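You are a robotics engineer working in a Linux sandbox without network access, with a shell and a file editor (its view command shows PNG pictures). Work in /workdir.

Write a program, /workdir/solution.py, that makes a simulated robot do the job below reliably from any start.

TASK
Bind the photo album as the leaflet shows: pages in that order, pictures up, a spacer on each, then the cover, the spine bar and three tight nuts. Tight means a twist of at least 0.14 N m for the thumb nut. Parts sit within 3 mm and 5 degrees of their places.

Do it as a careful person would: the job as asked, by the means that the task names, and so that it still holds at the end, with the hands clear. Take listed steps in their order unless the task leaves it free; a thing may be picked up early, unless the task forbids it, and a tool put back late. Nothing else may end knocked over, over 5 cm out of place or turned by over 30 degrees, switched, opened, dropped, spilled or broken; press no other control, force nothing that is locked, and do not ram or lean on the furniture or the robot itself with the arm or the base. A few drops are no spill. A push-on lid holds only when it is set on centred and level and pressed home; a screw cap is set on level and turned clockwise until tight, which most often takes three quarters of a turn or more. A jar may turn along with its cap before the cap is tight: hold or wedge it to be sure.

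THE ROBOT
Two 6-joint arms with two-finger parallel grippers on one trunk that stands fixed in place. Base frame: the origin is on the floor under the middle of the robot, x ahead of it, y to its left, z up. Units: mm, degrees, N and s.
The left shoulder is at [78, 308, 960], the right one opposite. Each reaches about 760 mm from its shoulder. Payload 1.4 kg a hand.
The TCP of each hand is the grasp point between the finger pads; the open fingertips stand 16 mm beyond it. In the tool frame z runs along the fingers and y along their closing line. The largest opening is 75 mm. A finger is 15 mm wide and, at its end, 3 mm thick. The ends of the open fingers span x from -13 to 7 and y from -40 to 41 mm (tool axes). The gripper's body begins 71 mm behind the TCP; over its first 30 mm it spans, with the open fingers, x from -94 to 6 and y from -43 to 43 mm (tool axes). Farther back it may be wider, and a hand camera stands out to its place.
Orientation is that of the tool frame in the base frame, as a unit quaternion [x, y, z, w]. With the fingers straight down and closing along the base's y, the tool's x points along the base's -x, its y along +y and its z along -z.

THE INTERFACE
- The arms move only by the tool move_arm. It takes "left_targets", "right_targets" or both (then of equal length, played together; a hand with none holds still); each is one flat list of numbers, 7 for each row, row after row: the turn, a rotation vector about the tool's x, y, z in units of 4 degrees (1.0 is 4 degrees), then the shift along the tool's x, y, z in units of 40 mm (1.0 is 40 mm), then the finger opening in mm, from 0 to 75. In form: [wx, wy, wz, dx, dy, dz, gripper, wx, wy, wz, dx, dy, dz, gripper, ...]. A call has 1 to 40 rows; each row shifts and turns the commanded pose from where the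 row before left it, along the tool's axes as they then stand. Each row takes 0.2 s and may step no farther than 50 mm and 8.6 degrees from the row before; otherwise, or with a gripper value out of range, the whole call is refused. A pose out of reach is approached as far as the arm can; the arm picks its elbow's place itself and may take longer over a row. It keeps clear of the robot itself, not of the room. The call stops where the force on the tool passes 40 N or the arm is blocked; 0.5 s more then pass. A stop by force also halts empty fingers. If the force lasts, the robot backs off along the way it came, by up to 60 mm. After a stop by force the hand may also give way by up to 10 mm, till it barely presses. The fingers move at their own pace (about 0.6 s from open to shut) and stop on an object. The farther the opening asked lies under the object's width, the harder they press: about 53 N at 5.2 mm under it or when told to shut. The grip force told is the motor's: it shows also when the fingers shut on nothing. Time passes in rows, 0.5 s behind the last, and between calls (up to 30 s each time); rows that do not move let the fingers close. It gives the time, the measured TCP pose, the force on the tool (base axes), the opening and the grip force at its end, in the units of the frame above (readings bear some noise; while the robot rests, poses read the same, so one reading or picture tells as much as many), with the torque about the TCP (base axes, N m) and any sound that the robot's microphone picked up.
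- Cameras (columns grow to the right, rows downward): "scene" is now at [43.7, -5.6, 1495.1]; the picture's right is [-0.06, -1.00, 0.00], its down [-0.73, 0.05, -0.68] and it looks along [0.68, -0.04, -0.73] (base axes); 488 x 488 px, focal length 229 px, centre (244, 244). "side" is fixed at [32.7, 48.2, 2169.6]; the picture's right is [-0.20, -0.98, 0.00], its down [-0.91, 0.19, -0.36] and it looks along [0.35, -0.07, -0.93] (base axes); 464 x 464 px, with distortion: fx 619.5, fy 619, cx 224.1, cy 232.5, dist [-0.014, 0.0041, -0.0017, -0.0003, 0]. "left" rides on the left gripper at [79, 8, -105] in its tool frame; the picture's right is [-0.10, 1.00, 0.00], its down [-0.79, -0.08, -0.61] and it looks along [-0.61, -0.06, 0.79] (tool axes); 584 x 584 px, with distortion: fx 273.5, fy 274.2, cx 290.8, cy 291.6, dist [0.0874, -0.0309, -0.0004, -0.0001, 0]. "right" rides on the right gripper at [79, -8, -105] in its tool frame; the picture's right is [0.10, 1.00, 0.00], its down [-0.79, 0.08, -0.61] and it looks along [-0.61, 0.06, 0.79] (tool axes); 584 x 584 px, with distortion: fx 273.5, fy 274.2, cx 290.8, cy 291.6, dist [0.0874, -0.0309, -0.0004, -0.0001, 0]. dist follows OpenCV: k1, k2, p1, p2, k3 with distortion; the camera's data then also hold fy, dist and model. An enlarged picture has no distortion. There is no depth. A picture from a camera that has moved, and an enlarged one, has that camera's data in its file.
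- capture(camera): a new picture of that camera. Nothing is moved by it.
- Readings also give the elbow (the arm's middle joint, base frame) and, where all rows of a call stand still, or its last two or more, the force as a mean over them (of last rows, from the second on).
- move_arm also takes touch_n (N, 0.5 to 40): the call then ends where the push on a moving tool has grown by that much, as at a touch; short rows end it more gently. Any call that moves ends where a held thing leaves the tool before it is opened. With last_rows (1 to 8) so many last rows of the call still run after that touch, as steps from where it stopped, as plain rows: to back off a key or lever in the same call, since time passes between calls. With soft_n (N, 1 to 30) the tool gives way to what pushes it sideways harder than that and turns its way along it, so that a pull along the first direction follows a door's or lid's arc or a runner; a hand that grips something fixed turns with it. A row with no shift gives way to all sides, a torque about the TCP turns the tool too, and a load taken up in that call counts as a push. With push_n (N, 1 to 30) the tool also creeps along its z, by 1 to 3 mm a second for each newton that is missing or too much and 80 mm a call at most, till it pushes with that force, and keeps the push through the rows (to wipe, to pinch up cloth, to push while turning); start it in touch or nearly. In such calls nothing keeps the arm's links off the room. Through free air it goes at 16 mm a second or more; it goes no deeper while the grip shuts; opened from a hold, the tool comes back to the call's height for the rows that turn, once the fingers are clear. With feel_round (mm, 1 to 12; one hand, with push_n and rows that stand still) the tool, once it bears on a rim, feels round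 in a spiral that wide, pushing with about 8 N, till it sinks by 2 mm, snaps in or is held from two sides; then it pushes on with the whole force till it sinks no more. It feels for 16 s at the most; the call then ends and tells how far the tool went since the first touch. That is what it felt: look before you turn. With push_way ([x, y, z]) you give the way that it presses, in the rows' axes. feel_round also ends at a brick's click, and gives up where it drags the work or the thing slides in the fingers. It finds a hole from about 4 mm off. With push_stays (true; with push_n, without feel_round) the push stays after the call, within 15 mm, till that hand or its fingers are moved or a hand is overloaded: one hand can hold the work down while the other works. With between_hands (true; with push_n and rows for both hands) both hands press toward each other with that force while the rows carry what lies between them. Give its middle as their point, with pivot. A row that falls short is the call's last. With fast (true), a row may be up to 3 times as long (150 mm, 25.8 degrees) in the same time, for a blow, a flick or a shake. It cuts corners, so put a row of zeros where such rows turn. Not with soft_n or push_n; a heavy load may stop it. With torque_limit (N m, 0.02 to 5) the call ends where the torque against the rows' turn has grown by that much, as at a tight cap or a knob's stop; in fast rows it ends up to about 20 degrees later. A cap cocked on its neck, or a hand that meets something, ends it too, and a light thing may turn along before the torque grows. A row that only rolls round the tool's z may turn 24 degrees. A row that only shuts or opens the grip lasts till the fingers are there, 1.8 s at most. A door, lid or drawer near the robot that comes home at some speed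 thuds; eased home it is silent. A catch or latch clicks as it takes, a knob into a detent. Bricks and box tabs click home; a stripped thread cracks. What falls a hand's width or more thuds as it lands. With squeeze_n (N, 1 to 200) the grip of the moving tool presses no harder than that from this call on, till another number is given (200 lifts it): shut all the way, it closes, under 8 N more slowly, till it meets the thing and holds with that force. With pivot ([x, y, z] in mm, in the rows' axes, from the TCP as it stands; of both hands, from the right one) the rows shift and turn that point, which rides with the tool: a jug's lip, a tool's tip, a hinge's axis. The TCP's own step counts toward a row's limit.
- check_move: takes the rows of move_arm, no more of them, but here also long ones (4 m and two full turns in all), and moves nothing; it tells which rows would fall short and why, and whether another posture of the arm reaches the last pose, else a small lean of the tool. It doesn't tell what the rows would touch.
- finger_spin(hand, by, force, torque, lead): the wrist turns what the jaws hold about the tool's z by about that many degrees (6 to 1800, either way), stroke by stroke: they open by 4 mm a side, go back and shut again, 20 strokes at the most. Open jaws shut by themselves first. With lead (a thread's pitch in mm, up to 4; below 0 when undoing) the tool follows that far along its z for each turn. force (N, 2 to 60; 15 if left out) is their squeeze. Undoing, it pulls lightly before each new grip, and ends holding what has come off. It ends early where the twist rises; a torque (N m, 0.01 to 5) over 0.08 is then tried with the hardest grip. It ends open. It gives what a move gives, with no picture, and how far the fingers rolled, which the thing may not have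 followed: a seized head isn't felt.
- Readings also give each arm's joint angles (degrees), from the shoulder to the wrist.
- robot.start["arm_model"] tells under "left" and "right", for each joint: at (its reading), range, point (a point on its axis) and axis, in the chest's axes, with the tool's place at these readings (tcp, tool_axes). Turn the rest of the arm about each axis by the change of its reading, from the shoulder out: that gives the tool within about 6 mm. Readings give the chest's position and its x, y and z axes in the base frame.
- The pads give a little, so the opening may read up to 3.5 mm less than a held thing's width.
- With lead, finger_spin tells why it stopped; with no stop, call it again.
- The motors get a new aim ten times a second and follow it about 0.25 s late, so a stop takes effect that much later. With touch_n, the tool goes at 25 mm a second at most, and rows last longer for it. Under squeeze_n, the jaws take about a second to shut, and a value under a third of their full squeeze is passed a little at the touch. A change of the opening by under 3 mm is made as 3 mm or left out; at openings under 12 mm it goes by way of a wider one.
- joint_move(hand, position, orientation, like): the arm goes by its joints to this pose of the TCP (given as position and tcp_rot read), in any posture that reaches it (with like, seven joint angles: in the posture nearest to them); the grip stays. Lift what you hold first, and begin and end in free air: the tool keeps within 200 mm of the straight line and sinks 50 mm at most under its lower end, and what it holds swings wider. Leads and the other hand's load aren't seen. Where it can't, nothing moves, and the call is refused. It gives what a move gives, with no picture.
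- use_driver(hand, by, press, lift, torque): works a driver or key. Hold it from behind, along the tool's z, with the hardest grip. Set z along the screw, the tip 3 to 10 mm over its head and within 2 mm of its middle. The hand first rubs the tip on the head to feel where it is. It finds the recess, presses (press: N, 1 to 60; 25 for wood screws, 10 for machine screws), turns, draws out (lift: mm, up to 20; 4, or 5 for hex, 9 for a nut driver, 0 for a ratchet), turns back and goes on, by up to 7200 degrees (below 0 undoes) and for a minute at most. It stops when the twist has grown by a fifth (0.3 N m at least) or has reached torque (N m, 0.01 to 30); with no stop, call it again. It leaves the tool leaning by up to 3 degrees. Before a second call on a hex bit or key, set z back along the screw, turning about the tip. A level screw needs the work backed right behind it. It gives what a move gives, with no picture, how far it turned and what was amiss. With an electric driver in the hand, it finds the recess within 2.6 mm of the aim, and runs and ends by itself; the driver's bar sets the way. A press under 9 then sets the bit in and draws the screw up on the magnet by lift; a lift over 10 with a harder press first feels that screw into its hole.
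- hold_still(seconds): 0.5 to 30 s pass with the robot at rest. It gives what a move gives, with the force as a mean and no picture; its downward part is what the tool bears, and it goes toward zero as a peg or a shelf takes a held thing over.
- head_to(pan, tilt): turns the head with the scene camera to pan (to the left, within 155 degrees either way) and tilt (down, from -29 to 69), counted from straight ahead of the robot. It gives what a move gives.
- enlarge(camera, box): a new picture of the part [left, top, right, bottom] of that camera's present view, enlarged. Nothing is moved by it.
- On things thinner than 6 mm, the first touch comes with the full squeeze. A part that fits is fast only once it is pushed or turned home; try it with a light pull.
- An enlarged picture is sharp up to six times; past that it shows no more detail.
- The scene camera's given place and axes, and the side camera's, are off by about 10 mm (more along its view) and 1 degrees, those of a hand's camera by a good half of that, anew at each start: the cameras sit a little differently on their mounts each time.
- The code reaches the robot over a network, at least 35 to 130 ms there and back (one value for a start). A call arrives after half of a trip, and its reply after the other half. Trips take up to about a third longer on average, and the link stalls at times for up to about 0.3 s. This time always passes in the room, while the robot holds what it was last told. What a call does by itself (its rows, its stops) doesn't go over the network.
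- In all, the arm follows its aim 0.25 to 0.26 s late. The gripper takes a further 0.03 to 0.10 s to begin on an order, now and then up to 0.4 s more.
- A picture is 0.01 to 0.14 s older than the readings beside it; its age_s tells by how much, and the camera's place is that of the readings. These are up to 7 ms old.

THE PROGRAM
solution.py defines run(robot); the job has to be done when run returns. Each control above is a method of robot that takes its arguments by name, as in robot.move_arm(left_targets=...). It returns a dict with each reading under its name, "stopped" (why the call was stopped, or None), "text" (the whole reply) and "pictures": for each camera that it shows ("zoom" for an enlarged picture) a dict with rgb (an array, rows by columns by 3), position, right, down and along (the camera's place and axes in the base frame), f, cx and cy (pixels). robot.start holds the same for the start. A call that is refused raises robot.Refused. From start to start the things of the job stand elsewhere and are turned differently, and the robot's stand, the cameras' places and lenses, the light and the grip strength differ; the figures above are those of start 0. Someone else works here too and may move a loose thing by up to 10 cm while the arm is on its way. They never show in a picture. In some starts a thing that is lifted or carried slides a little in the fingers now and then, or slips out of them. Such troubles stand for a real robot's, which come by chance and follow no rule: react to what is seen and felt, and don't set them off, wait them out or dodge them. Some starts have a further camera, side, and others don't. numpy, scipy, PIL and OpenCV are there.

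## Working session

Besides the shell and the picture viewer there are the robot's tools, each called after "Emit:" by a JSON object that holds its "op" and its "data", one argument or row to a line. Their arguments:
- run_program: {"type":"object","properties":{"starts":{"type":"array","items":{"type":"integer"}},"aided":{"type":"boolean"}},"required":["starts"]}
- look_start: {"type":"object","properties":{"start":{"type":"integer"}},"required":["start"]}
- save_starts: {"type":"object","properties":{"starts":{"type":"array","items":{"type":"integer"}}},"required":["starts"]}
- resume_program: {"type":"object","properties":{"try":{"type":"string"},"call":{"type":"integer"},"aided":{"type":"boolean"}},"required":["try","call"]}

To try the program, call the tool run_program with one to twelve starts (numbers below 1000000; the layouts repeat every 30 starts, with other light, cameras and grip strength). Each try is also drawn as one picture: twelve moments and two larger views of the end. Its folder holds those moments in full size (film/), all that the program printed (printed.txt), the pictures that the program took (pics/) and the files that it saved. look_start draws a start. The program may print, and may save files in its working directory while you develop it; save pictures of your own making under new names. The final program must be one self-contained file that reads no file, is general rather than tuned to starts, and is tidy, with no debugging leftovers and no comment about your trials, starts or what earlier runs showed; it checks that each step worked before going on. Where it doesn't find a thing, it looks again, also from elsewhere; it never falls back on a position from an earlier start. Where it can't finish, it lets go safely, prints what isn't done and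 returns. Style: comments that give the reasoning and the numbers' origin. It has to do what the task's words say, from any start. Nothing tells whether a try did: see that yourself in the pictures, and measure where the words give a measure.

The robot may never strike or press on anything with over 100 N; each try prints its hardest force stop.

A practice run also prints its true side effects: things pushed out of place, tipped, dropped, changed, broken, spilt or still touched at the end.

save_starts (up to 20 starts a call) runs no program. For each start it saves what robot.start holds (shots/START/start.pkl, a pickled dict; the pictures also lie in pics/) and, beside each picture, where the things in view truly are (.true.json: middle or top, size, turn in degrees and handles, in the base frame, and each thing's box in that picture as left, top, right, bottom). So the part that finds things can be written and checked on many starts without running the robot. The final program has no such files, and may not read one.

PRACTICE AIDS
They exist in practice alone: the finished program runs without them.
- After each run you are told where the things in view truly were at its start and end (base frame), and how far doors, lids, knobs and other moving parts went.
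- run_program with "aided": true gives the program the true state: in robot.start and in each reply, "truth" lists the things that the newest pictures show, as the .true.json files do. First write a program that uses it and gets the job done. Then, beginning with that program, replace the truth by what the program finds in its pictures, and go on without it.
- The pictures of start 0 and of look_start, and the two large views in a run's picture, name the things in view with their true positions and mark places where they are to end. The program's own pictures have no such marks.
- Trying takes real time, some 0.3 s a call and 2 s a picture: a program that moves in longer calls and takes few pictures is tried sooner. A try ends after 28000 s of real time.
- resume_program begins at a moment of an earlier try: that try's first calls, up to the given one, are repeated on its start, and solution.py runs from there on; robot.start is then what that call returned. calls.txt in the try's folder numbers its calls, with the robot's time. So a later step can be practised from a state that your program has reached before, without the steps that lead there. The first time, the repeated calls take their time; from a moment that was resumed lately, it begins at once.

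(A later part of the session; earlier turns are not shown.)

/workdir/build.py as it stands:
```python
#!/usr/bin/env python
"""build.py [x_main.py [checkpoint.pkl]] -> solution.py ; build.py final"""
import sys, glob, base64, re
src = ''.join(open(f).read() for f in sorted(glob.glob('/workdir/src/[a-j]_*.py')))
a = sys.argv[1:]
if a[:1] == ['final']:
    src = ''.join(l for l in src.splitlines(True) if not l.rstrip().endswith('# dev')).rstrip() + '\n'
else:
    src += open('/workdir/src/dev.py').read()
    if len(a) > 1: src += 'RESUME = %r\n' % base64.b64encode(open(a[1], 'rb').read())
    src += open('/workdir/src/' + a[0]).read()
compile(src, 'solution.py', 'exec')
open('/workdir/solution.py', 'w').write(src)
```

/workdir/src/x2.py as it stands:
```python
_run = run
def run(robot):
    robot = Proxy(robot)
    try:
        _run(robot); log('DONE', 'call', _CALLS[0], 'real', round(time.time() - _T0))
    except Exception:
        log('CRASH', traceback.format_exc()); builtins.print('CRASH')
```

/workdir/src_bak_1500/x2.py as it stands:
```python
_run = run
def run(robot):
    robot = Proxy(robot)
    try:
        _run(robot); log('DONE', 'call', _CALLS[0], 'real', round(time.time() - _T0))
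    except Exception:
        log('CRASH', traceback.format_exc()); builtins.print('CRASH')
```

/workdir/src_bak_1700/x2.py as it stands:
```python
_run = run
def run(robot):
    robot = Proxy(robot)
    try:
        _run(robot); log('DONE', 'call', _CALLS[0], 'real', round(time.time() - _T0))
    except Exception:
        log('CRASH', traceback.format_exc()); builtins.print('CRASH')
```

```bash
cd /workdir && cat src/h_stack.py; cat st.py st2.py; cat lg
```

```text
# ---------------------------------------------------------------- stacking
# The left hand puts all parts on the posts. From the front no hand gets low enough, as the wrist
# would meet the robot's base plate; so it comes from the left and holds a sheet by its side edge.
# The right hand draws each sheet from the rack by its fore-edge and hands it over.

FORE_EDGE = shift(-121, -50, 2.5) @ turn(z=-26) @ axes(X_AXIS, UP)
SIDEWAYS = axes(X_AXIS, -UP)                    # the left hand on a sheet, but for its place and heading
MEETING = shift(600, 0, 1080) @ turn(z=46)      # in the base frame; both arms are far from their limits


class Way(NamedTuple):
    """How a part goes down the posts: the hand's pose on it, its own slant, and the opening that lets it go."""
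    grip: np.ndarray
    slant: np.ndarray
    opening: float
    retreat: np.ndarray      # the hand's last move, in the tool's axes

    def at(self, height):
        """The part's pose with its lowest hole at this height."""
        return shift(z=height - apply(self.slant, POSTS)[:, 2].min()) @ self.slant


def ways(part):
    """The ways to hold a part, the plainest first; a slant spares the arm, but narrows the holes."""
    if part.shape in STRIPS:
        # By the long edges, with the fingertips between the rails. The holes are 1.3 mm wider than the
        # posts, and half of that is left at a slant of 10 degrees for a spacer and of 5 for the bar.
        rolls = [(0, 0), (0, 5), (4, 7), (8, 8), (10, 10)] if part.shape is SPACER else [(0, 0), (5, 1), (10, 2), (13, 3), (15, 4)]
        return [Way(shift(0, -24, part.thickness + 8) @ turn(z=90) @ turn(x=roll) @ leaning(lean),
                    turn(y=-slant) @ turn(z=180), 33, shift(z=-45)) for roll, slant in rolls for lean in (35, 42)]
    slants = [(0, 2), (4, 2), (4, 3), (6, 3.5)] + [(9, 3.5), (12, 4)] * (part.shape is PAGE)
    return [Way(shift(x, 77, 2.5) @ turn(z=swing) @ SIDEWAYS, turn(x=roll) @ turn(y=tilt), 14, shift(z=-35))
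            for tilt, roll in slants for x in (-35, -24) for swing in (-66, -72, -78)]


def best_way(bench, part):
    """The plainest way that keeps the left arm well within its limits and off the things round it."""
    arm = bench.left
    clearance = bench.surroundings(arm, but=[part])

    def merit(way):
        low = way.at(np.clip(bench.height + 12, 25, TIP - 9)) @ way.grip
        q = arm.posture(low)
        postures = [q] + [arm.solve(T, q) for T in (way.at(TIP + 28) @ way.grip, low @ way.retreat)]
        tight = [q]
        if part.shape in STRIPS:
            tight.append(arm.posture(part.T @ way.grip))
            postures += [tight[1], arm.posture(shift(z=50) @ part.T @ way.grip)]
        ease = min(AMPLE, *map(arm.ease, postures))
        return ease if ease < 0 else min(ease, *(clearance(q, way.opening) + 6 for q in tight))

    way = max(ways(part), key=merit)
    log('way', part.name, way.grip[:3, 3], rotvec(inv(turn(z=90) @ leaning(0))[:3, :3] @ way.grip[:3, :3]) if part.shape in STRIPS else round(heading(way.grip)), rotvec((way.slant @ turn(z=180 * (part.shape in STRIPS)))[:3, :3]), round(merit(way), 1))  # dev
    return way


def grasp(arm, part, grip, approach, squeeze):
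    """Brings the open fingers along a straight approach to their place on a part, and shuts them."""
    target = part.T @ grip
    target = shift(z=max(TABLE - apply(target, (4, 0, 16))[2], 0)) @ target      # the fingertips stay over the table
    near = shift(*approach * 0.55) @ target
    arm.line(near)
    arm.home_in(near, within=1.5)
    arm.line(target, step=8)
    arm.home_in(target, within=1.2)
    log('at grasp', offset(target, arm.hand), arm.force)  # dev
    arm.shut(squeeze)
    log('shut', arm.opening, arm.reply[arm.side + '_grip_force'], offset(target, arm.hand), arm.force)  # dev
    if not arm.grips(part):
        raise Trouble(f'the {arm.side} hand has missed the {part.name}')


def fetch(bench, arm, part, grip):
    """Takes a sheet out of the rack, or a strip off the rails."""
    sheet = part.shape not in STRIPS
    approach = -50 * (part.T @ grip)[:3, 2] if sheet else 50 * UP
    arm.grip = 26.0 if sheet else 37.0      # well clear of the part and of its neighbours
    neighbours = [other for other in bench.parts if other not in bench.stack and gap(other.T, part.T)[0] < 100]
    bench.travel(arm, shift(*approach) @ part.T @ grip)
    view = bench.look(arm, part.skin, margin=40)
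    bench.locate([view], neighbours, arm.doubt() + doubt(0.5, 3), centre=arm.hand[:3, 3], rounds=2)
    if bench.locate([view], [part], doubt(0.4, 1), wider=doubt(2, 5)) < (0.22 if sheet else 0.45):
        raise Trouble(f'the {part.name} is not where it was')
    # A sheet hangs far out of the fingers and needs their full grip; a strip of card would buckle under it.
    grasp(arm, part, grip, approach, 200 if sheet else 15)
    arm.take(part)
    if sheet:
        # Up past the dividers, then swung forward in its own plane till it is over the other sheets' tabs.
        swung = part.T @ motion(np.r_[0, 0, -40, 0, 0, 0], grip[:3, 3])
        rise = PAGE_TOPS + 35 - apply(swung, part.shape.skin())[:, 2].min()
        arm.line(shift(-30, 0, 70) @ arm.hand, shift(-60, 0, rise) @ swung @ inv(part.in_hand), step=10)
    else:
        arm.line(shift(*approach) @ arm.hand, step=10)
    log('lifted', arm.opening, arm.force)  # dev


def hand_over(bench, part):
    """Passes a sheet from the right hand to the left one, each finding it in a picture first."""
    giver, taker, grip = bench.right, bench.left, part.way.grip
    bench.travel(giver, giver.base @ MEETING @ inv(part.in_hand))
    scene = bench.look(points=part.skin, margin=30)
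    bench.locate([scene], [part], giver.doubt() + doubt((1, 1, 3), 3), giver.hand[:3, 3], rounds=3, wider=doubt((4, 4, 12), 14))
    approach = -50 * (part.T @ grip)[:3, 2]
    taker.grip = 30.0
    bench.travel(taker, shift(*approach) @ part.T @ grip)
    giver.refresh()
    own = bench.look(taker, part.skin, margin=10)
    if bench.locate([own], [part], taker.doubt() + doubt(0.4, 2), taker.hand[:3, 3], rounds=2, wider=doubt(2, 10)) < SEEN:
        raise Trouble(f'the left camera does not make out the {part.name}')
    grasp(taker, part, grip, approach, 200)
    taker.take(part)
    giver.open(30)
    taker.refresh()
    giver.line(giver.hand @ shift(z=-50))
    bench.park(giver)


def measure(bench, arm, degrees, mm):
    """Measures the held part against the jig, with the hand's camera and the head's at once."""
    part = arm.held
    if part.shape in STRIPS:
        spread, wider = doubt(degrees, mm), doubt(4 * degrees, 4 * mm)
    else:
        # The pads fix a sheet's plane within 0.3 mm and 0.3 degrees; it can only have slid and turned in that.
        grip = inv(part.in_hand)
        part.in_hand = inv(shift(*grip[:2, 3], 2.7) @ turn(z=heading(grip @ inv(SIDEWAYS))) @ SIDEWAYS)
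        spread, wider = (doubt((0.3, 0.3, k * degrees), (k * mm, k * mm, 0.35), part.T) for k in (1, 4))
    own = bench.look(arm, np.vstack([JIG.skin(), part.skin]), margin=5)
    bench.fix(arm, own)
    scene = bench.look(points=part.skin, margin=25)
    if bench.locate([own, scene], [part], spread, arm.hand[:3, 3], rounds=2, wider=wider) < SEEN:
        raise Trouble(f'the {part.name} cannot be made out in the hand')


def on_posts(part):
    """Whether all three holes are round posts, below their chamfers."""
    holes = apply(part.T, POSTS)
    return -5 < holes[:, 2].max() < TIP - 2.5 and cdist(holes[:, :2], POSTS[:, :2]).min(1).max() < 3.5


def work_in(arm, part):
    """Bears lightly on the posts' tips and steers the holes over them until all three have sunk in.

    The arm gives about 4 mm to a newton, so an aim 5 mm too deep is a light push, under which the
    part still slides on the tips. The aim wanders a little, as the measurement may be 0.5 mm off."""
    push = np.zeros(6)
    arm.rebase()
    for k in range(16):
        heights = apply(part.T, POSTS)[:, 2]
        log('   in', k, offset(part.way.at(heights.min()), part.T), heights, arm.force)  # dev
        if heights.max() < TIP - 4:
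            return
        place = part.way.at(min(heights.min(), TIP) - 5)
        wander = 0.25 * np.sqrt(k) * np.array([0, 0, 0, np.cos(2.4 * k), np.sin(2.4 * k), 0])
        if k:
            push += (offset(part.T, place) + wander) * (0, 0, 0.7, 0.9, 0.9, 0)
            push = np.clip(push, -8, 8) * (1, 1, 0.9, 1, 1, 1)
        arm.line(motion(push, place[:3, 3]) @ place @ inv(part.in_hand), step=20)


def thread(bench, part):
    """Brings the part in the left hand down over the posts and lets it go."""
    arm, way = bench.left, part.way

    def hand(height):
        return way.at(height) @ inv(part.in_hand)

    def report(tag):  # dev
        log(tag, 'holes', (apply(part.T, POSTS) - apply(way.at(0), POSTS) * (1, 1, 0)).ravel(), 'F', arm.force, 'q', arm.q.round(), 'open', arm.opening)  # dev

    bench.travel(arm, hand(TIP + 28))
    measure(bench, arm, 1.5, 3)
    report('high')  # dev
    for _ in range(3):
        # On a steady way down no joint turns back, so their friction keeps its sense.
        for height in (16, 8):
            arm.rebase()
            arm.line(hand(TIP + height), step=20)
        measure(bench, arm, 0.4, 1)
        report('hover')  # dev
        if apply(part.T, POSTS)[:, 2].min() > TIP + 5:
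            arm.rebase()
            arm.line(hand(TIP + 3), step=20)
        work_in(arm, part)
        measure(bench, arm, 1, 2)
        report('seen')  # dev
        if on_posts(part):
            break
        arm.line(shift(z=20) @ arm.hand, hand(TIP + 25), step=6)
    else:
        raise Trouble(f'the {part.name} does not go on the posts')
    # The part is let go as low as the fingers and the arm allow, and slides down the rest.
    clearance, height = bench.surroundings(arm, but=[part]), apply(part.T, POSTS)[:, 2].min()
    while height > bench.height + 4:
        q = arm.solve(hand(height - 2))
        if min(arm.margin(q), arm.margin(arm.solve(hand(height - 2) @ way.retreat))) < 2 or clearance(q, way.opening) < 2:
            break
        height -= 2
    arm.line(hand(height), step=7)
    report('low %d' % height)  # dev
    arm.open(way.opening)
    part.T = shift(z=bench.height)
    arm.line(arm.hand @ way.retreat, step=8)


def press_home(bench, part):
    """Pushes a part that hangs on the posts down, with the shut fingers between the posts on its high side."""
    spot = max(apply(part.T, POSTS[::2] / 2 + part.thickness * UP), key=lambda point: point[2])
    reach = best_reach(bench, bench.arms, part, spot, [SCREWING])
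    if reach.merit < 0:
        raise Trouble(f'the {part.name} hangs on the posts')
    arm = reach.arm
    arm.grip = 0.0
    bench.travel(arm, reach.posture)
    bench.fix(arm, bench.look(arm, JIG.skin()))
    for height in (spot[2] + 10, bench.height - 12, spot[2] + 45):      # 12 mm too deep is a push of about 3 N
        arm.line(shift(*spot[:2], height) @ turn(z=reach.angle) @ SCREWING, step=6)
    bench.park(arm)


def spine_colours(bench, height):
    """What the head sees on this level of the spine, beside and between the posts."""
    points = [(x, s * y, height) for x in (-7, 6) for y in (14, 29, 44, 70, 78) for s in (-1, 1)]
    view = bench.look(points=points)
    return sample(view.log, view.px(points))


def see_home(bench, part):
    """Makes sure that the part lies flat on the stack, and counts it to that."""
    for margin in (25, 40, 15):
        part.T = shift(z=bench.height)
        view, spread = bench.look(points=part.skin, margin=margin), doubt((2, 2, 0.4), (0.4, 0.4, 4))
        if bench.locate([view], [part], spread, part.T[:3, 3], rounds=2, wider=16 * spread) < 0.4:
            continue
        log('placed', part.name, apply(part.T, POSTS)[:, 2] - bench.height)  # dev
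        # From above, heights are measured within 4 mm; a part jams only with one end 10 mm high or more.
        if apply(part.T, POSTS)[:, 2].max() > bench.height + 6:
            press_home(bench, part)
            continue
        # The outline could be that of the part beneath; but each part changes the spine's colour by 0.6 or more.
        change = np.linalg.norm(spine_colours(bench, bench.height + part.thickness) - part.beneath, axis=1)
        log('  change', np.percentile(change, 15))  # dev
        if np.percentile(change, 15) > 0.35:
            part.T = shift(z=bench.height)
            return bench.stack.append(part)
    part.T = part.home
    raise Trouble(f'the {part.name} does not lie on the stack')


def stack(bench, part, again):
    """Puts a part on the posts; after a mishap it goes on from wherever the part then is."""
    left, right = bench.arms
    if not again:
        part.beneath = spine_colours(bench, bench.height)
    if part not in (left.held, right.held) and not on_posts(part):
        if again:
            seek_part(bench, part)
        part.way = best_way(bench, part)
        if part.shape in STRIPS:
            fetch(bench, left, part, part.way.grip)
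        else:
            fetch(bench, right, part, FORE_EDGE)
    if right.held:
        hand_over(bench, part)
    if left.held:
        thread(bench, part)
    bench.park(left)
    see_home(bench, part)

import sys,glob,re
for d in sorted(glob.glob('/workdir/runs/%s*'%sys.argv[1])):
    out=[];cur=None
    for l in open(d+'/log.txt'):
        if l.startswith('=== PART'): cur=dict(n=l.split()[3][:2],it=[],pl='',low=''); out.append(cur)
        elif cur is not None:
            if l.startswith('   in '):
                k=int(l.split()[1])
                if k==0: cur['it'].append(0)
                cur['it'][-1]=k
            elif l.startswith('placed'): cur['pl']='%.2f'%float(l.split()[-1])
            elif l.startswith('low '): cur['low']=l.split()[1]
    print(d[-7:],' '.join('%s%s/%s/%s'%(c['n'],','.join(map(str,c['it'])),c['low'],c['pl'][1:]) for c in out))
import sys,glob,re,collections,numpy as np
np.set_printoptions(precision=2,suppress=True,linewidth=200)
G=collections.defaultdict(list)
num=lambda s:[float(x) for x in re.findall(r'-?\d+\.?\d*(?:e-?\d+)?',s)]
for d in sorted(glob.glob('/workdir/runs/%s*'%sys.argv[1])):
    name=None
    for l in open(d+'/log.txt'):
        if l.startswith('=== PART'): name=l.split()[3]; n=0; nf=0; after=False
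        elif l.startswith('=== NUT'): name=None
        elif name:
            if l.startswith('placed'): after=True
            elif l.startswith('  locate'):
                b=re.findall(r'\[(.*?)\]',l); q=num(b[0]); x=num(b[1])
                key=(name,'seated' if after else 'loc%d'%min(n,7)); n+=1
                G[key].append((q[0],q[-1],*x))
            elif l.startswith('  fix'):
                b=re.findall(r'\[(.*?)\]',l); q=float(l.split()[2]); G[(name,'fix%d'%min(nf,2))].append((q,q,*num(b[0]))); nf+=1
            elif l.startswith('shut'): G[(name,'shut')].append((float(l.split()[1]),float(l.split()[2]),0,0,0,0,0,0))
for k,v in sorted(G.items()):
    v=np.array(v); print('%-7s%-7s'%k,len(v),'q min',v[:,:2].min(0),'med',np.median(v[:,:2],0),'max|x|',abs(v[:,2:]).max(0),'rms',np.sqrt((v[:,2:]**2).mean(0)))
#!/bin/bash
# lg [run-prefix] : log without dump lines
d=$(ls -d /workdir/runs/$1* | tail -1); echo $d; awk '/^    # /{printf " #%s",$2; next}{printf "\n%s",$0}END{print ""}' $d/log.txt
```

```bash
cd /workdir && df -h . | tail -1; du -sh runs; python build.py x2.py && python chk.py
```

```text
/dev/vda        252G  5.0G   77G   7% /
3.3G	runs
UNDEFINED RESUME in restore
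unused ['os', 'restore']
unused methods ['persistent_id', 'persistent_load']
longest [(275, 1967), (154, 1975), (149, 1977), (139, 1982), (138, 1227)]
```

Emit:
{"op": "run_program", "data": {
  "starts": [98,118,105,113,93,90,91,101,103,106,111,107],
  "aided": true
}}

```text
start 98: the program ran to its end; ended at 2244 s after 1337 calls; force stops 0; side effects: none; picture: runs/042_start98/film.png
truly, at the start (base frame, mm): purple album page middle [420.0, -245.0, 824.0], turned 90.0 degrees; spacer strip middle [430.0, 173.0, 756.0], turned -90.0 degrees; blue album page middle [420.0, -347.0, 824.0], turned 90.0 degrees; spacer strip middle [430.0, 217.0, 756.0], turned -90.0 degrees; green album page middle [420.0, -177.0, 824.0], turned 90.0 degrees; spacer strip middle [430.0, 261.0, 756.0], turned -90.0 degrees; yellow album page middle [420.0, -313.0, 824.0], turned 90.0 degrees; spacer strip middle [430.0, 305.0, 756.0], turned -90.0 degrees; orange album page middle [420.0, -381.0, 824.0], turned 90.0 degrees; spacer strip middle [430.0, 349.0, 756.0], turned -90.0 degrees; red album page middle [420.0, -211.0, 824.0], turned 90.0 degrees; spacer strip middle [430.0, 393.0, 756.0], turned -90.0 degrees; album front cover middle [420.0, -280.0, 818.0], turned 90.0 degrees; spine bar middle [430.0, 437.0, 758.0], turned -90.0 degrees; thumb nut middle [296.0, 311.0, 747.0], turned 70.0 degrees; thumb nut middle [248.0, 252.0, 747.0], turned 44.0 degrees
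truly, at the end (base frame, mm): purple album page middle [428.0, 10.0, 782.0], turned 180.0 degrees; spacer strip middle [494.0, 9.0, 783.0], turned 180.0 degrees; blue album page middle [428.0, 10.0, 787.0], turned 180.0 degrees; spacer strip middle [494.0, 9.0, 788.0], turned 180.0 degrees; green album page middle [428.0, 10.0, 792.0], turned 180.0 degrees; spacer strip middle [494.0, 9.0, 792.0], turned 180.0 degrees; yellow album page middle [428.0, 10.0, 798.0], turned 180.0 degrees; spacer strip middle [494.0, 9.0, 797.0], turned 180.0 degrees; orange album page middle [428.0, 10.0, 803.0], turned 180.0 degrees; spacer strip middle [494.0, 9.0, 802.0], turned 180.0 degrees; red album page middle [429.0, 11.0, 809.0], turned 180.0 degrees; spacer strip middle [494.0, 10.0, 807.0], turned 180.0 degrees; album front cover middle [435.0, 11.0, 814.0], turned 179.0 degrees; spine bar middle [495.0, 10.0, 816.0], turned 180.0 degrees; thumb nut middle [494.0, 68.0, 826.0], turned 130.0 degrees; thumb nut middle [494.0, 10.0, 826.0], turned -27.0 degrees
Trying again: the right camera does not make out the posts.
The album is bound.

start 118: the program ran to its end; ended at 1396 s after 887 calls; force stops 0; side effects: none; picture: runs/042_start118/film.png
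truly, at the start (base frame, mm): purple album page middle [520.0, -145.0, 824.0], turned 90.0 degrees; spacer strip middle [530.0, 273.0, 756.0], turned -90.0 degrees; blue album page middle [520.0, -247.0, 824.0], turned 90.0 degrees; spacer strip middle [530.0, 317.0, 756.0], turned -90.0 degrees; green album page middle [520.0, -77.0, 824.0], turned 90.0 degrees; spacer strip middle [530.0, 361.0, 756.0], turned -90.0 degrees; yellow album page middle [520.0, -213.0, 824.0], turned 90.0 degrees; spacer strip middle [530.0, 405.0, 756.0], turned -90.0 degrees; orange album page middle [520.0, -281.0, 824.0], turned 90.0 degrees; spacer strip middle [530.0, 449.0, 756.0], turned -90.0 degrees; red album page middle [520.0, -111.0, 824.0], turned 90.0 degrees; spacer strip middle [530.0, 493.0, 756.0], turned -90.0 degrees; album front cover middle [520.0, -180.0, 818.0], turned 90.0 degrees; spine bar middle [530.0, 537.0, 758.0], turned -90.0 degrees; thumb nut middle [426.0, 628.0, 747.0], turned -85.0 degrees; thumb nut middle [417.0, 57.0, 747.0], turned -145.0 degrees
truly, at the end (base frame, mm): purple album page middle [528.0, 110.0, 782.0], turned 180.0 degrees; spacer strip middle [593.0, 111.0, 783.0], turned 180.0 degrees; blue album page middle [528.0, 111.0, 787.0], turned 180.0 degrees; spacer strip middle [593.0, 110.0, 788.0], turned 180.0 degrees; green album page middle [528.0, 111.0, 792.0], turned 180.0 degrees; spacer strip middle [594.0, 110.0, 793.0], turned 179.0 degrees; yellow album page middle [528.0, 111.0, 797.0], turned 180.0 degrees; spacer strip middle [594.0, 110.0, 798.0], turned 180.0 degrees; orange album page middle [528.0, 111.0, 803.0], turned 180.0 degrees; spacer strip middle [593.0, 111.0, 802.0], turned 180.0 degrees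; red album page middle [528.0, 111.0, 808.0], turned -180.0 degrees; spacer strip middle [593.0, 110.0, 807.0], turned -180.0 degrees; album front cover middle [535.0, 110.0, 813.0], turned -180.0 degrees; spine bar middle [594.0, 110.0, 817.0], turned 180.0 degrees; thumb nut middle [330.0, 9.0, 747.0], turned -88.0 degrees; thumb nut middle [413.0, 710.0, 747.0], turned -85.0 degrees
Trying again: a nut is not where it should be.
Trying again: only 2 of the three nuts can be found.
Trying again: only 2 of the three nuts can be found.
Giving up, as only 2 of the three nuts can be found. Not done: screwing on the middle nut, screwing on the left nut, checking the right nut, checking the middle nut, checking the left nut.

start 105: the program ran to its end; ended at 2096 s after 1302 calls; force stops 0; side effects: none; picture: runs/042_start105/film.png
truly, at the start (base frame, mm): purple album page middle [470.0, -295.0, 824.0], turned 90.0 degrees; spacer strip middle [480.0, 123.0, 756.0], turned -90.0 degrees; blue album page middle [470.0, -397.0, 824.0], turned 90.0 degrees; spacer strip middle [480.0, 167.0, 756.0], turned -90.0 degrees; green album page middle [470.0, -227.0, 824.0], turned 90.0 degrees; spacer strip middle [480.0, 211.0, 756.0], turned -90.0 degrees; yellow album page middle [470.0, -363.0, 824.0], turned 90.0 degrees; spacer strip middle [480.0, 255.0, 756.0], turned -90.0 degrees; orange album page middle [470.0, -431.0, 824.0], turned 90.0 degrees; spacer strip middle [480.0, 299.0, 756.0], turned -90.0 degrees; red album page middle [470.0, -261.0, 824.0], turned 90.0 degrees; spacer strip middle [480.0, 343.0, 756.0], turned -90.0 degrees; album front cover middle [470.0, -330.0, 818.0], turned 90.0 degrees; spine bar middle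 [480.0, 387.0, 758.0], turned -90.0 degrees; thumb nut middle [348.0, 301.0, 747.0], turned 97.0 degrees; thumb nut middle [583.0, 0.0, 747.0], turned 143.0 degrees
truly, at the end (base frame, mm): purple album page middle [478.0, -39.0, 782.0], turned -180.0 degrees; spacer strip middle [543.0, -39.0, 783.0], turned -180.0 degrees; blue album page middle [478.0, -39.0, 787.0], turned -180.0 degrees; spacer strip middle [543.0, -40.0, 788.0], turned -180.0 degrees; green album page middle [478.0, -40.0, 792.0], turned -180.0 degrees; spacer strip middle [543.0, -40.0, 792.0], turned -180.0 degrees; yellow album page middle [478.0, -40.0, 798.0], turned -180.0 degrees; spacer strip middle [543.0, -39.0, 797.0], turned -180.0 degrees; orange album page middle [478.0, -39.0, 803.0], turned -180.0 degrees; spacer strip middle [543.0, -40.0, 802.0], turned -180.0 degrees; red album page middle [478.0, -39.0, 809.0], turned -180.0 degrees; spacer strip middle [543.0, -39.0, 807.0], turned -180.0 degrees; album front cover middle [486.0, -39.0, 814.0], turned -180.0 degrees; spine bar middle [545.0, -38.0, 816.0], turned -180.0 degrees; thumb nut middle [544.0, 19.0, 826.0], turned -154.0 degrees; thumb nut middle [544.0, -39.0, 826.0], turned 13.0 degrees
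Trying again: the left camera does not make out its fingers and the jig.
Trying again: a nut is not where it was put.
The album is bound.

start 113: the program ran to its end; ended at 1936 s after 1230 calls; force stops 0; side effects: none; picture: runs/042_start113/film.png
truly, at the start (base frame, mm): purple album page middle [420.0, -195.0, 824.0], turned 90.0 degrees; spacer strip middle [430.0, 223.0, 756.0], turned -90.0 degrees; blue album page middle [420.0, -297.0, 824.0], turned 90.0 degrees; spacer strip middle [430.0, 267.0, 756.0], turned -90.0 degrees; green album page middle [420.0, -127.0, 824.0], turned 90.0 degrees; spacer strip middle [430.0, 311.0, 756.0], turned -90.0 degrees; yellow album page middle [420.0, -263.0, 824.0], turned 90.0 degrees; spacer strip middle [430.0, 355.0, 756.0], turned -90.0 degrees; orange album page middle [420.0, -331.0, 824.0], turned 90.0 degrees; spacer strip middle [430.0, 399.0, 756.0], turned -90.0 degrees; red album page middle [420.0, -161.0, 824.0], turned 90.0 degrees; spacer strip middle [430.0, 443.0, 756.0], turned -90.0 degrees; album front cover middle [420.0, -230.0, 818.0], turned 90.0 degrees; spine bar middle [430.0, 487.0, 758.0], turned -90.0 degrees; thumb nut middle [204.0, 292.0, 747.0], turned 83.0 degrees; thumb nut middle [266.0, 46.0, 747.0], turned -132.0 degrees
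truly, at the end (base frame, mm): purple album page middle [428.0, 61.0, 782.0], turned 180.0 degrees; spacer strip middle [494.0, 60.0, 783.0], turned 180.0 degrees; blue album page middle [428.0, 60.0, 787.0], turned 180.0 degrees; spacer strip middle [494.0, 60.0, 788.0], turned 180.0 degrees; green album page middle [428.0, 60.0, 792.0], turned 180.0 degrees; spacer strip middle [494.0, 60.0, 792.0], turned 180.0 degrees; yellow album page middle [428.0, 60.0, 798.0], turned 180.0 degrees; spacer strip middle [494.0, 59.0, 797.0], turned 180.0 degrees; orange album page middle [428.0, 60.0, 803.0], turned 180.0 degrees; spacer strip middle [494.0, 59.0, 802.0], turned 180.0 degrees; red album page middle [428.0, 60.0, 809.0], turned -180.0 degrees; spacer strip middle [494.0, 60.0, 807.0], turned 180.0 degrees; album front cover middle [436.0, 61.0, 814.0], turned 180.0 degrees; spine bar middle [495.0, 61.0, 816.0], turned 180.0 degrees; thumb nut middle [494.0, 118.0, 826.0], turned -62.0 degrees; thumb nut middle [494.0, 60.0, 826.0], turned 165.0 degrees
Trying again: the left hand has missed the nut.
The album is bound.

start 93: the program ran to its end; ended at 2050 s after 1252 calls; force stops 0; side effects: none; picture: runs/042_start93/film.png
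truly, at the start (base frame, mm): purple album page middle [420.0, -345.0, 824.0], turned 90.0 degrees; spacer strip middle [430.0, 73.0, 756.0], turned -90.0 degrees; blue album page middle [420.0, -447.0, 824.0], turned 90.0 degrees; spacer strip middle [430.0, 117.0, 756.0], turned -90.0 degrees; green album page middle [420.0, -277.0, 824.0], turned 90.0 degrees; spacer strip middle [430.0, 161.0, 756.0], turned -90.0 degrees; yellow album page middle [420.0, -413.0, 824.0], turned 90.0 degrees; spacer strip middle [430.0, 205.0, 756.0], turned -90.0 degrees; orange album page middle [420.0, -481.0, 824.0], turned 90.0 degrees; spacer strip middle [430.0, 249.0, 756.0], turned -90.0 degrees; red album page middle [420.0, -311.0, 824.0], turned 90.0 degrees; spacer strip middle [430.0, 293.0, 756.0], turned -90.0 degrees; album front cover middle [420.0, -380.0, 818.0], turned 90.0 degrees; spine bar middle [430.0, 337.0, 758.0], turned -90.0 degrees; thumb nut middle [431.0, 393.0, 747.0], turned 135.0 degrees; thumb nut middle [247.0, 243.0, 747.0], turned -126.0 degrees
truly, at the end (base frame, mm): purple album page middle [428.0, -91.0, 782.0], turned 180.0 degrees; spacer strip middle [494.0, -90.0, 783.0], turned 180.0 degrees; blue album page middle [428.0, -90.0, 787.0], turned 180.0 degrees; spacer strip middle [494.0, -90.0, 788.0], turned 180.0 degrees; green album page middle [428.0, -90.0, 792.0], turned -180.0 degrees; spacer strip middle [494.0, -91.0, 792.0], turned -180.0 degrees; yellow album page middle [428.0, -90.0, 798.0], turned -180.0 degrees; spacer strip middle [494.0, -89.0, 797.0], turned 180.0 degrees; orange album page middle [428.0, -89.0, 803.0], turned 180.0 degrees; spacer strip middle [494.0, -89.0, 802.0], turned 180.0 degrees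; red album page middle [429.0, -90.0, 809.0], turned -180.0 degrees; spacer strip middle [494.0, -90.0, 807.0], turned 180.0 degrees; album front cover middle [436.0, -89.0, 814.0], turned -180.0 degrees; spine bar middle [495.0, -89.0, 816.0], turned 180.0 degrees; thumb nut middle [494.0, -32.0, 826.0], turned 161.0 degrees; thumb nut middle [494.0, -148.0, 827.0], turned 172.0 degrees
Trying again: a nut is not where it should be.
The album is bound.

start 90: the program ran to its end; ended at 2357 s after 1424 calls; force stops 0; side effects: none; picture: runs/042_start90/film.png
truly, at the start (base frame, mm): purple album page middle [520.0, -295.0, 824.0], turned 90.0 degrees; spacer strip middle [530.0, 123.0, 756.0], turned -90.0 degrees; blue album page middle [520.0, -397.0, 824.0], turned 90.0 degrees; spacer strip middle [530.0, 167.0, 756.0], turned -90.0 degrees; green album page middle [520.0, -227.0, 824.0], turned 90.0 degrees; spacer strip middle [530.0, 211.0, 756.0], turned -90.0 degrees; yellow album page middle [520.0, -363.0, 824.0], turned 90.0 degrees; spacer strip middle [530.0, 255.0, 756.0], turned -90.0 degrees; orange album page middle [520.0, -431.0, 824.0], turned 90.0 degrees; spacer strip middle [530.0, 299.0, 756.0], turned -90.0 degrees; red album page middle [520.0, -261.0, 824.0], turned 90.0 degrees; spacer strip middle [530.0, 343.0, 756.0], turned -90.0 degrees; album front cover middle [520.0, -330.0, 818.0], turned 90.0 degrees; spine bar middle [530.0, 387.0, 758.0], turned -90.0 degrees; thumb nut middle [469.0, -88.0, 747.0], turned -44.0 degrees; thumb nut middle [392.0, -51.0, 747.0], turned -168.0 degrees
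truly, at the end (base frame, mm): purple album page middle [528.0, -40.0, 782.0], turned -180.0 degrees; spacer strip middle [594.0, -40.0, 783.0], turned -180.0 degrees; blue album page middle [528.0, -40.0, 787.0], turned -180.0 degrees; spacer strip middle [594.0, -41.0, 788.0], turned -180.0 degrees; green album page middle [528.0, -40.0, 792.0], turned -180.0 degrees; spacer strip middle [594.0, -40.0, 792.0], turned -180.0 degrees; yellow album page middle [528.0, -40.0, 798.0], turned -180.0 degrees; spacer strip middle [594.0, -41.0, 797.0], turned -180.0 degrees; orange album page middle [528.0, -40.0, 803.0], turned -180.0 degrees; spacer strip middle [594.0, -40.0, 802.0], turned -180.0 degrees; red album page middle [529.0, -40.0, 809.0], turned -180.0 degrees; spacer strip middle [594.0, -40.0, 806.0], turned -180.0 degrees; album front cover middle [535.0, -40.0, 814.0], turned -180.0 degrees; spine bar middle [595.0, -39.0, 816.0], turned -180.0 degrees; thumb nut middle [594.0, 18.0, 826.0], turned -161.0 degrees; thumb nut middle [595.0, -98.0, 827.0], turned -171.0 degrees
The album is bound.

start 91: the program ran to its end; ended at 2004 s after 1255 calls; force stops 0; side effects: none; picture: runs/042_start91/film.png
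truly, at the start (base frame, mm): purple album page middle [420.0, -295.0, 824.0], turned 90.0 degrees; spacer strip middle [430.0, 123.0, 756.0], turned -90.0 degrees; blue album page middle [420.0, -397.0, 824.0], turned 90.0 degrees; spacer strip middle [430.0, 167.0, 756.0], turned -90.0 degrees; green album page middle [420.0, -227.0, 824.0], turned 90.0 degrees; spacer strip middle [430.0, 211.0, 756.0], turned -90.0 degrees; yellow album page middle [420.0, -363.0, 824.0], turned 90.0 degrees; spacer strip middle [430.0, 255.0, 756.0], turned -90.0 degrees; orange album page middle [420.0, -431.0, 824.0], turned 90.0 degrees; spacer strip middle [430.0, 299.0, 756.0], turned -90.0 degrees; red album page middle [420.0, -261.0, 824.0], turned 90.0 degrees; spacer strip middle [430.0, 343.0, 756.0], turned -90.0 degrees; album front cover middle [420.0, -330.0, 818.0], turned 90.0 degrees; spine bar middle [430.0, 387.0, 758.0], turned -90.0 degrees; thumb nut middle [338.0, 67.0, 747.0], turned -88.0 degrees; thumb nut middle [355.0, 10.0, 747.0], turned -175.0 degrees
truly, at the end (base frame, mm): purple album page middle [428.0, -39.0, 782.0], turned 180.0 degrees; spacer strip middle [494.0, -40.0, 783.0], turned 180.0 degrees; blue album page middle [428.0, -39.0, 787.0], turned 180.0 degrees; spacer strip middle [494.0, -41.0, 788.0], turned 180.0 degrees; green album page middle [428.0, -39.0, 792.0], turned 180.0 degrees; spacer strip middle [494.0, -40.0, 792.0], turned 180.0 degrees; yellow album page middle [428.0, -39.0, 798.0], turned 180.0 degrees; spacer strip middle [494.0, -41.0, 797.0], turned 180.0 degrees; orange album page middle [428.0, -40.0, 803.0], turned 180.0 degrees; spacer strip middle [494.0, -40.0, 802.0], turned 180.0 degrees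; red album page middle [428.0, -40.0, 809.0], turned 180.0 degrees; spacer strip middle [494.0, -40.0, 806.0], turned 180.0 degrees; album front cover middle [436.0, -39.0, 814.0], turned 180.0 degrees; spine bar middle [495.0, -39.0, 816.0], turned 180.0 degrees; thumb nut middle [494.0, -98.0, 827.0], turned -143.0 degrees; thumb nut middle [494.0, -40.0, 826.0], turned -168.0 degrees
The album is bound.

start 101: the program ran to its end; ended at 817 s after 748 calls; force stops 0; side effects: none; picture: runs/042_start101/film.png
truly, at the start (base frame, mm): purple album page middle [520.0, -195.0, 824.0], turned 90.0 degrees; spacer strip middle [530.0, 223.0, 756.0], turned -90.0 degrees; blue album page middle [520.0, -297.0, 824.0], turned 90.0 degrees; spacer strip middle [530.0, 267.0, 756.0], turned -90.0 degrees; green album page middle [520.0, -127.0, 824.0], turned 90.0 degrees; spacer strip middle [530.0, 311.0, 756.0], turned -90.0 degrees; yellow album page middle [520.0, -263.0, 824.0], turned 90.0 degrees; spacer strip middle [530.0, 355.0, 756.0], turned -90.0 degrees; orange album page middle [520.0, -331.0, 824.0], turned 90.0 degrees; spacer strip middle [530.0, 399.0, 756.0], turned -90.0 degrees; red album page middle [520.0, -161.0, 824.0], turned 90.0 degrees; spacer strip middle [530.0, 443.0, 756.0], turned -90.0 degrees; album front cover middle [520.0, -230.0, 818.0], turned 90.0 degrees; spine bar middle [530.0, 487.0, 758.0], turned -90.0 degrees; thumb nut middle [367.0, 314.0, 747.0], turned 45.0 degrees; thumb nut middle [480.0, 57.0, 747.0], turned -108.0 degrees
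truly, at the end (base frame, mm): purple album page middle [528.0, 61.0, 782.0], turned -180.0 degrees; spacer strip middle [594.0, 60.0, 783.0], turned -180.0 degrees; blue album page middle [529.0, 61.0, 787.0], turned -180.0 degrees; spacer strip middle [595.0, 60.0, 788.0], turned -180.0 degrees; green album page middle [528.0, 61.0, 792.0], turned -180.0 degrees; spacer strip middle [594.0, 60.0, 793.0], turned -180.0 degrees; yellow album page middle [528.0, 61.0, 797.0], turned -180.0 degrees; spacer strip middle [351.0, -95.0, 741.0], turned 180.0 degrees; orange album page middle [520.0, -331.0, 824.0], turned 90.0 degrees; spacer strip middle [530.0, 399.0, 756.0], turned -90.0 degrees; red album page middle [520.0, -161.0, 824.0], turned 90.0 degrees; spacer strip middle [530.0, 443.0, 756.0], turned -90.0 degrees; album front cover middle [520.0, -230.0, 818.0], turned 90.0 degrees; spine bar middle [530.0, 487.0, 758.0], turned -90.0 degrees; thumb nut middle [367.0, 314.0, 747.0], turned 45.0 degrees; thumb nut middle [382.0, -15.0, 747.0], turned -122.0 degrees
Trying again: the spacer does not go on the posts.
Trying again: the spacer does not go on the posts.
Trying again: the spacer does not go on the posts.
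Giving up, as the spacer does not go on the posts. Not done: spacer (8 of 14 parts), page (9 of 14 parts), spacer (10 of 14 parts), page (11 of 14 parts), spacer (12 of 14 parts), cover (13 of 14 parts), spine bar (14 of 14 parts), screwing on the right nut, screwing on the middle nut, screwing on the left nut, checking the right nut, checking the middle nut, checking the left nut.

start 103: the program ran to its end; ended at 817 s after 767 calls; force stops 0; side effects: none; picture: runs/042_start103/film.png
truly, at the start (base frame, mm): purple album page middle [520.0, -145.0, 824.0], turned 90.0 degrees; spacer strip middle [530.0, 273.0, 756.0], turned -90.0 degrees; blue album page middle [520.0, -247.0, 824.0], turned 90.0 degrees; spacer strip middle [530.0, 317.0, 756.0], turned -90.0 degrees; green album page middle [520.0, -77.0, 824.0], turned 90.0 degrees; spacer strip middle [530.0, 361.0, 756.0], turned -90.0 degrees; yellow album page middle [520.0, -213.0, 824.0], turned 90.0 degrees; spacer strip middle [530.0, 405.0, 756.0], turned -90.0 degrees; orange album page middle [520.0, -281.0, 824.0], turned 90.0 degrees; spacer strip middle [530.0, 449.0, 756.0], turned -90.0 degrees; red album page middle [520.0, -111.0, 824.0], turned 90.0 degrees; spacer strip middle [530.0, 493.0, 756.0], turned -90.0 degrees; album front cover middle [520.0, -180.0, 818.0], turned 90.0 degrees; spine bar middle [530.0, 537.0, 758.0], turned -90.0 degrees; thumb nut middle [460.0, 81.0, 747.0], turned -12.0 degrees; thumb nut middle [454.0, 148.0, 747.0], turned 148.0 degrees
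truly, at the end (base frame, mm): purple album page middle [528.0, 111.0, 782.0], turned -180.0 degrees; spacer strip middle [594.0, 110.0, 783.0], turned 180.0 degrees; blue album page middle [527.0, 111.0, 787.0], turned 180.0 degrees; spacer strip middle [593.0, 110.0, 788.0], turned -180.0 degrees; green album page middle [528.0, 111.0, 792.0], turned 180.0 degrees; spacer strip middle [593.0, 109.0, 793.0], turned 180.0 degrees; yellow album page middle [528.0, 111.0, 797.0], turned -180.0 degrees; spacer strip middle [351.0, -39.0, 751.0], turned 180.0 degrees; orange album page middle [520.0, -281.0, 824.0], turned 90.0 degrees; spacer strip middle [530.0, 449.0, 756.0], turned -90.0 degrees; red album page middle [520.0, -111.0, 824.0], turned 90.0 degrees; spacer strip middle [530.0, 493.0, 756.0], turned -90.0 degrees; album front cover middle [520.0, -180.0, 818.0], turned 90.0 degrees; spine bar middle [530.0, 537.0, 758.0], turned -90.0 degrees; thumb nut middle [303.0, -17.0, 747.0], turned 167.0 degrees; thumb nut middle [353.0, 11.0, 747.0], turned 102.0 degrees
Trying again: the spacer does not go on the posts.
Trying again: the spacer does not go on the posts.
Trying again: the spacer does not go on the posts.
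Giving up, as the spacer does not go on the posts. Not done: spacer (8 of 14 parts), page (9 of 14 parts), spacer (10 of 14 parts), page (11 of 14 parts), spacer (12 of 14 parts), cover (13 of 14 parts), spine bar (14 of 14 parts), screwing on the right nut, screwing on the middle nut, screwing on the left nut, checking the right nut, checking the middle nut, checking the left nut.

start 106: the program ran to its end; ended at 1942 s after 1253 calls; force stops 0; side effects: none; picture: runs/042_start106/film.png
truly, at the start (base frame, mm): purple album page middle [470.0, -145.0, 824.0], turned 90.0 degrees; spacer strip middle [480.0, 273.0, 756.0], turned -90.0 degrees; blue album page middle [470.0, -247.0, 824.0], turned 90.0 degrees; spacer strip middle [480.0, 317.0, 756.0], turned -90.0 degrees; green album page middle [470.0, -77.0, 824.0], turned 90.0 degrees; spacer strip middle [480.0, 361.0, 756.0], turned -90.0 degrees; yellow album page middle [470.0, -213.0, 824.0], turned 90.0 degrees; spacer strip middle [480.0, 405.0, 756.0], turned -90.0 degrees; orange album page middle [470.0, -281.0, 824.0], turned 90.0 degrees; spacer strip middle [480.0, 449.0, 756.0], turned -90.0 degrees; red album page middle [470.0, -111.0, 824.0], turned 90.0 degrees; spacer strip middle [480.0, 493.0, 756.0], turned -90.0 degrees; album front cover middle [470.0, -180.0, 818.0], turned 90.0 degrees; spine bar middle [480.0, 537.0, 758.0], turned -90.0 degrees; thumb nut middle [416.0, 113.0, 747.0], turned -120.0 degrees; thumb nut middle [325.0, 4.0, 747.0], turned 61.0 degrees
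truly, at the end (base frame, mm): purple album page middle [478.0, 111.0, 782.0], turned -180.0 degrees; spacer strip middle [544.0, 109.0, 783.0], turned -180.0 degrees; blue album page middle [478.0, 110.0, 787.0], turned -180.0 degrees; spacer strip middle [544.0, 109.0, 787.0], turned -180.0 degrees; green album page middle [478.0, 110.0, 792.0], turned -180.0 degrees; spacer strip middle [544.0, 110.0, 792.0], turned -180.0 degrees; yellow album page middle [478.0, 110.0, 798.0], turned -180.0 degrees; spacer strip middle [544.0, 110.0, 797.0], turned -180.0 degrees; orange album page middle [478.0, 110.0, 803.0], turned -180.0 degrees; spacer strip middle [544.0, 110.0, 802.0], turned 180.0 degrees; red album page middle [478.0, 111.0, 809.0], turned 180.0 degrees; spacer strip middle [544.0, 111.0, 806.0], turned 180.0 degrees; album front cover middle [486.0, 110.0, 814.0], turned -180.0 degrees; spine bar middle [545.0, 111.0, 816.0], turned -180.0 degrees; thumb nut middle [544.0, 168.0, 826.0], turned 54.0 degrees; thumb nut middle [544.0, 52.0, 827.0], turned 100.0 degrees
The album is bound.

start 111: the program ran to its end; ended at 2078 s after 1331 calls; force stops 0; side effects: none; picture: runs/042_start111/film.png
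truly, at the start (base frame, mm): purple album page middle [470.0, -195.0, 824.0], turned 90.0 degrees; spacer strip middle [480.0, 223.0, 756.0], turned -90.0 degrees; blue album page middle [470.0, -297.0, 824.0], turned 90.0 degrees; spacer strip middle [480.0, 267.0, 756.0], turned -90.0 degrees; green album page middle [470.0, -127.0, 824.0], turned 90.0 degrees; spacer strip middle [480.0, 311.0, 756.0], turned -90.0 degrees; yellow album page middle [470.0, -263.0, 824.0], turned 90.0 degrees; spacer strip middle [480.0, 355.0, 756.0], turned -90.0 degrees; orange album page middle [470.0, -331.0, 824.0], turned 90.0 degrees; spacer strip middle [480.0, 399.0, 756.0], turned -90.0 degrees; red album page middle [470.0, -161.0, 824.0], turned 90.0 degrees; spacer strip middle [480.0, 443.0, 756.0], turned -90.0 degrees; album front cover middle [470.0, -230.0, 818.0], turned 90.0 degrees; spine bar middle [480.0, 487.0, 758.0], turned -90.0 degrees; thumb nut middle [305.0, 436.0, 747.0], turned -60.0 degrees; thumb nut middle [401.0, 63.0, 747.0], turned 123.0 degrees
truly, at the end (base frame, mm): purple album page middle [478.0, 61.0, 782.0], turned 180.0 degrees; spacer strip middle [544.0, 59.0, 783.0], turned 180.0 degrees; blue album page middle [478.0, 60.0, 787.0], turned 180.0 degrees; spacer strip middle [544.0, 60.0, 788.0], turned 180.0 degrees; green album page middle [478.0, 60.0, 792.0], turned 180.0 degrees; spacer strip middle [544.0, 59.0, 792.0], turned 180.0 degrees; yellow album page middle [478.0, 60.0, 798.0], turned 180.0 degrees; spacer strip middle [544.0, 59.0, 797.0], turned 180.0 degrees; orange album page middle [478.0, 61.0, 803.0], turned 180.0 degrees; spacer strip middle [544.0, 59.0, 802.0], turned 180.0 degrees; red album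 page middle [479.0, 61.0, 809.0], turned 180.0 degrees; spacer strip middle [544.0, 60.0, 807.0], turned 179.0 degrees; album front cover middle [486.0, 62.0, 814.0], turned 179.0 degrees; spine bar middle [545.0, 61.0, 816.0], turned 180.0 degrees; thumb nut middle [544.0, 60.0, 826.0], turned 55.0 degrees; thumb nut middle [544.0, 2.0, 827.0], turned 101.0 degrees
The album is bound.

start 107: the program ran to its end; ended at 2303 s after 1439 calls; force stops 0; side effects: none; picture: runs/042_start107/film.png
truly, at the start (base frame, mm): purple album page middle [520.0, -245.0, 824.0], turned 90.0 degrees; spacer strip middle [530.0, 173.0, 756.0], turned -90.0 degrees; blue album page middle [520.0, -347.0, 824.0], turned 90.0 degrees; spacer strip middle [530.0, 217.0, 756.0], turned -90.0 degrees; green album page middle [520.0, -177.0, 824.0], turned 90.0 degrees; spacer strip middle [530.0, 261.0, 756.0], turned -90.0 degrees; yellow album page middle [520.0, -313.0, 824.0], turned 90.0 degrees; spacer strip middle [530.0, 305.0, 756.0], turned -90.0 degrees; orange album page middle [520.0, -381.0, 824.0], turned 90.0 degrees; spacer strip middle [530.0, 349.0, 756.0], turned -90.0 degrees; red album page middle [520.0, -211.0, 824.0], turned 90.0 degrees; spacer strip middle [530.0, 393.0, 756.0], turned -90.0 degrees; album front cover middle [520.0, -280.0, 818.0], turned 90.0 degrees; spine bar middle [530.0, 437.0, 758.0], turned -90.0 degrees; thumb nut middle [356.0, 139.0, 747.0], turned -63.0 degrees; thumb nut middle [401.0, 293.0, 747.0], turned 179.0 degrees
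truly, at the end (base frame, mm): purple album page middle [528.0, 11.0, 782.0], turned 180.0 degrees; spacer strip middle [594.0, 10.0, 783.0], turned 180.0 degrees; blue album page middle [528.0, 11.0, 787.0], turned 180.0 degrees; spacer strip middle [594.0, 10.0, 788.0], turned 180.0 degrees; green album page middle [528.0, 10.0, 792.0], turned 180.0 degrees; spacer strip middle [594.0, 10.0, 792.0], turned 180.0 degrees; yellow album page middle [528.0, 10.0, 798.0], turned 180.0 degrees; spacer strip middle [594.0, 10.0, 797.0], turned 180.0 degrees; orange album page middle [528.0, 11.0, 803.0], turned 180.0 degrees; spacer strip middle [594.0, 10.0, 802.0], turned 180.0 degrees; red album page middle [529.0, 11.0, 809.0], turned 180.0 degrees; spacer strip middle [594.0, 11.0, 807.0], turned 180.0 degrees; album front cover middle [535.0, 12.0, 814.0], turned 180.0 degrees; spine bar middle [595.0, 11.0, 816.0], turned 180.0 degrees; thumb nut middle [594.0, -47.0, 827.0], turned -92.0 degrees; thumb nut middle [595.0, 69.0, 826.0], turned -36.0 degrees
Trying again: a nut is not where it should be.
The album is bound.
```

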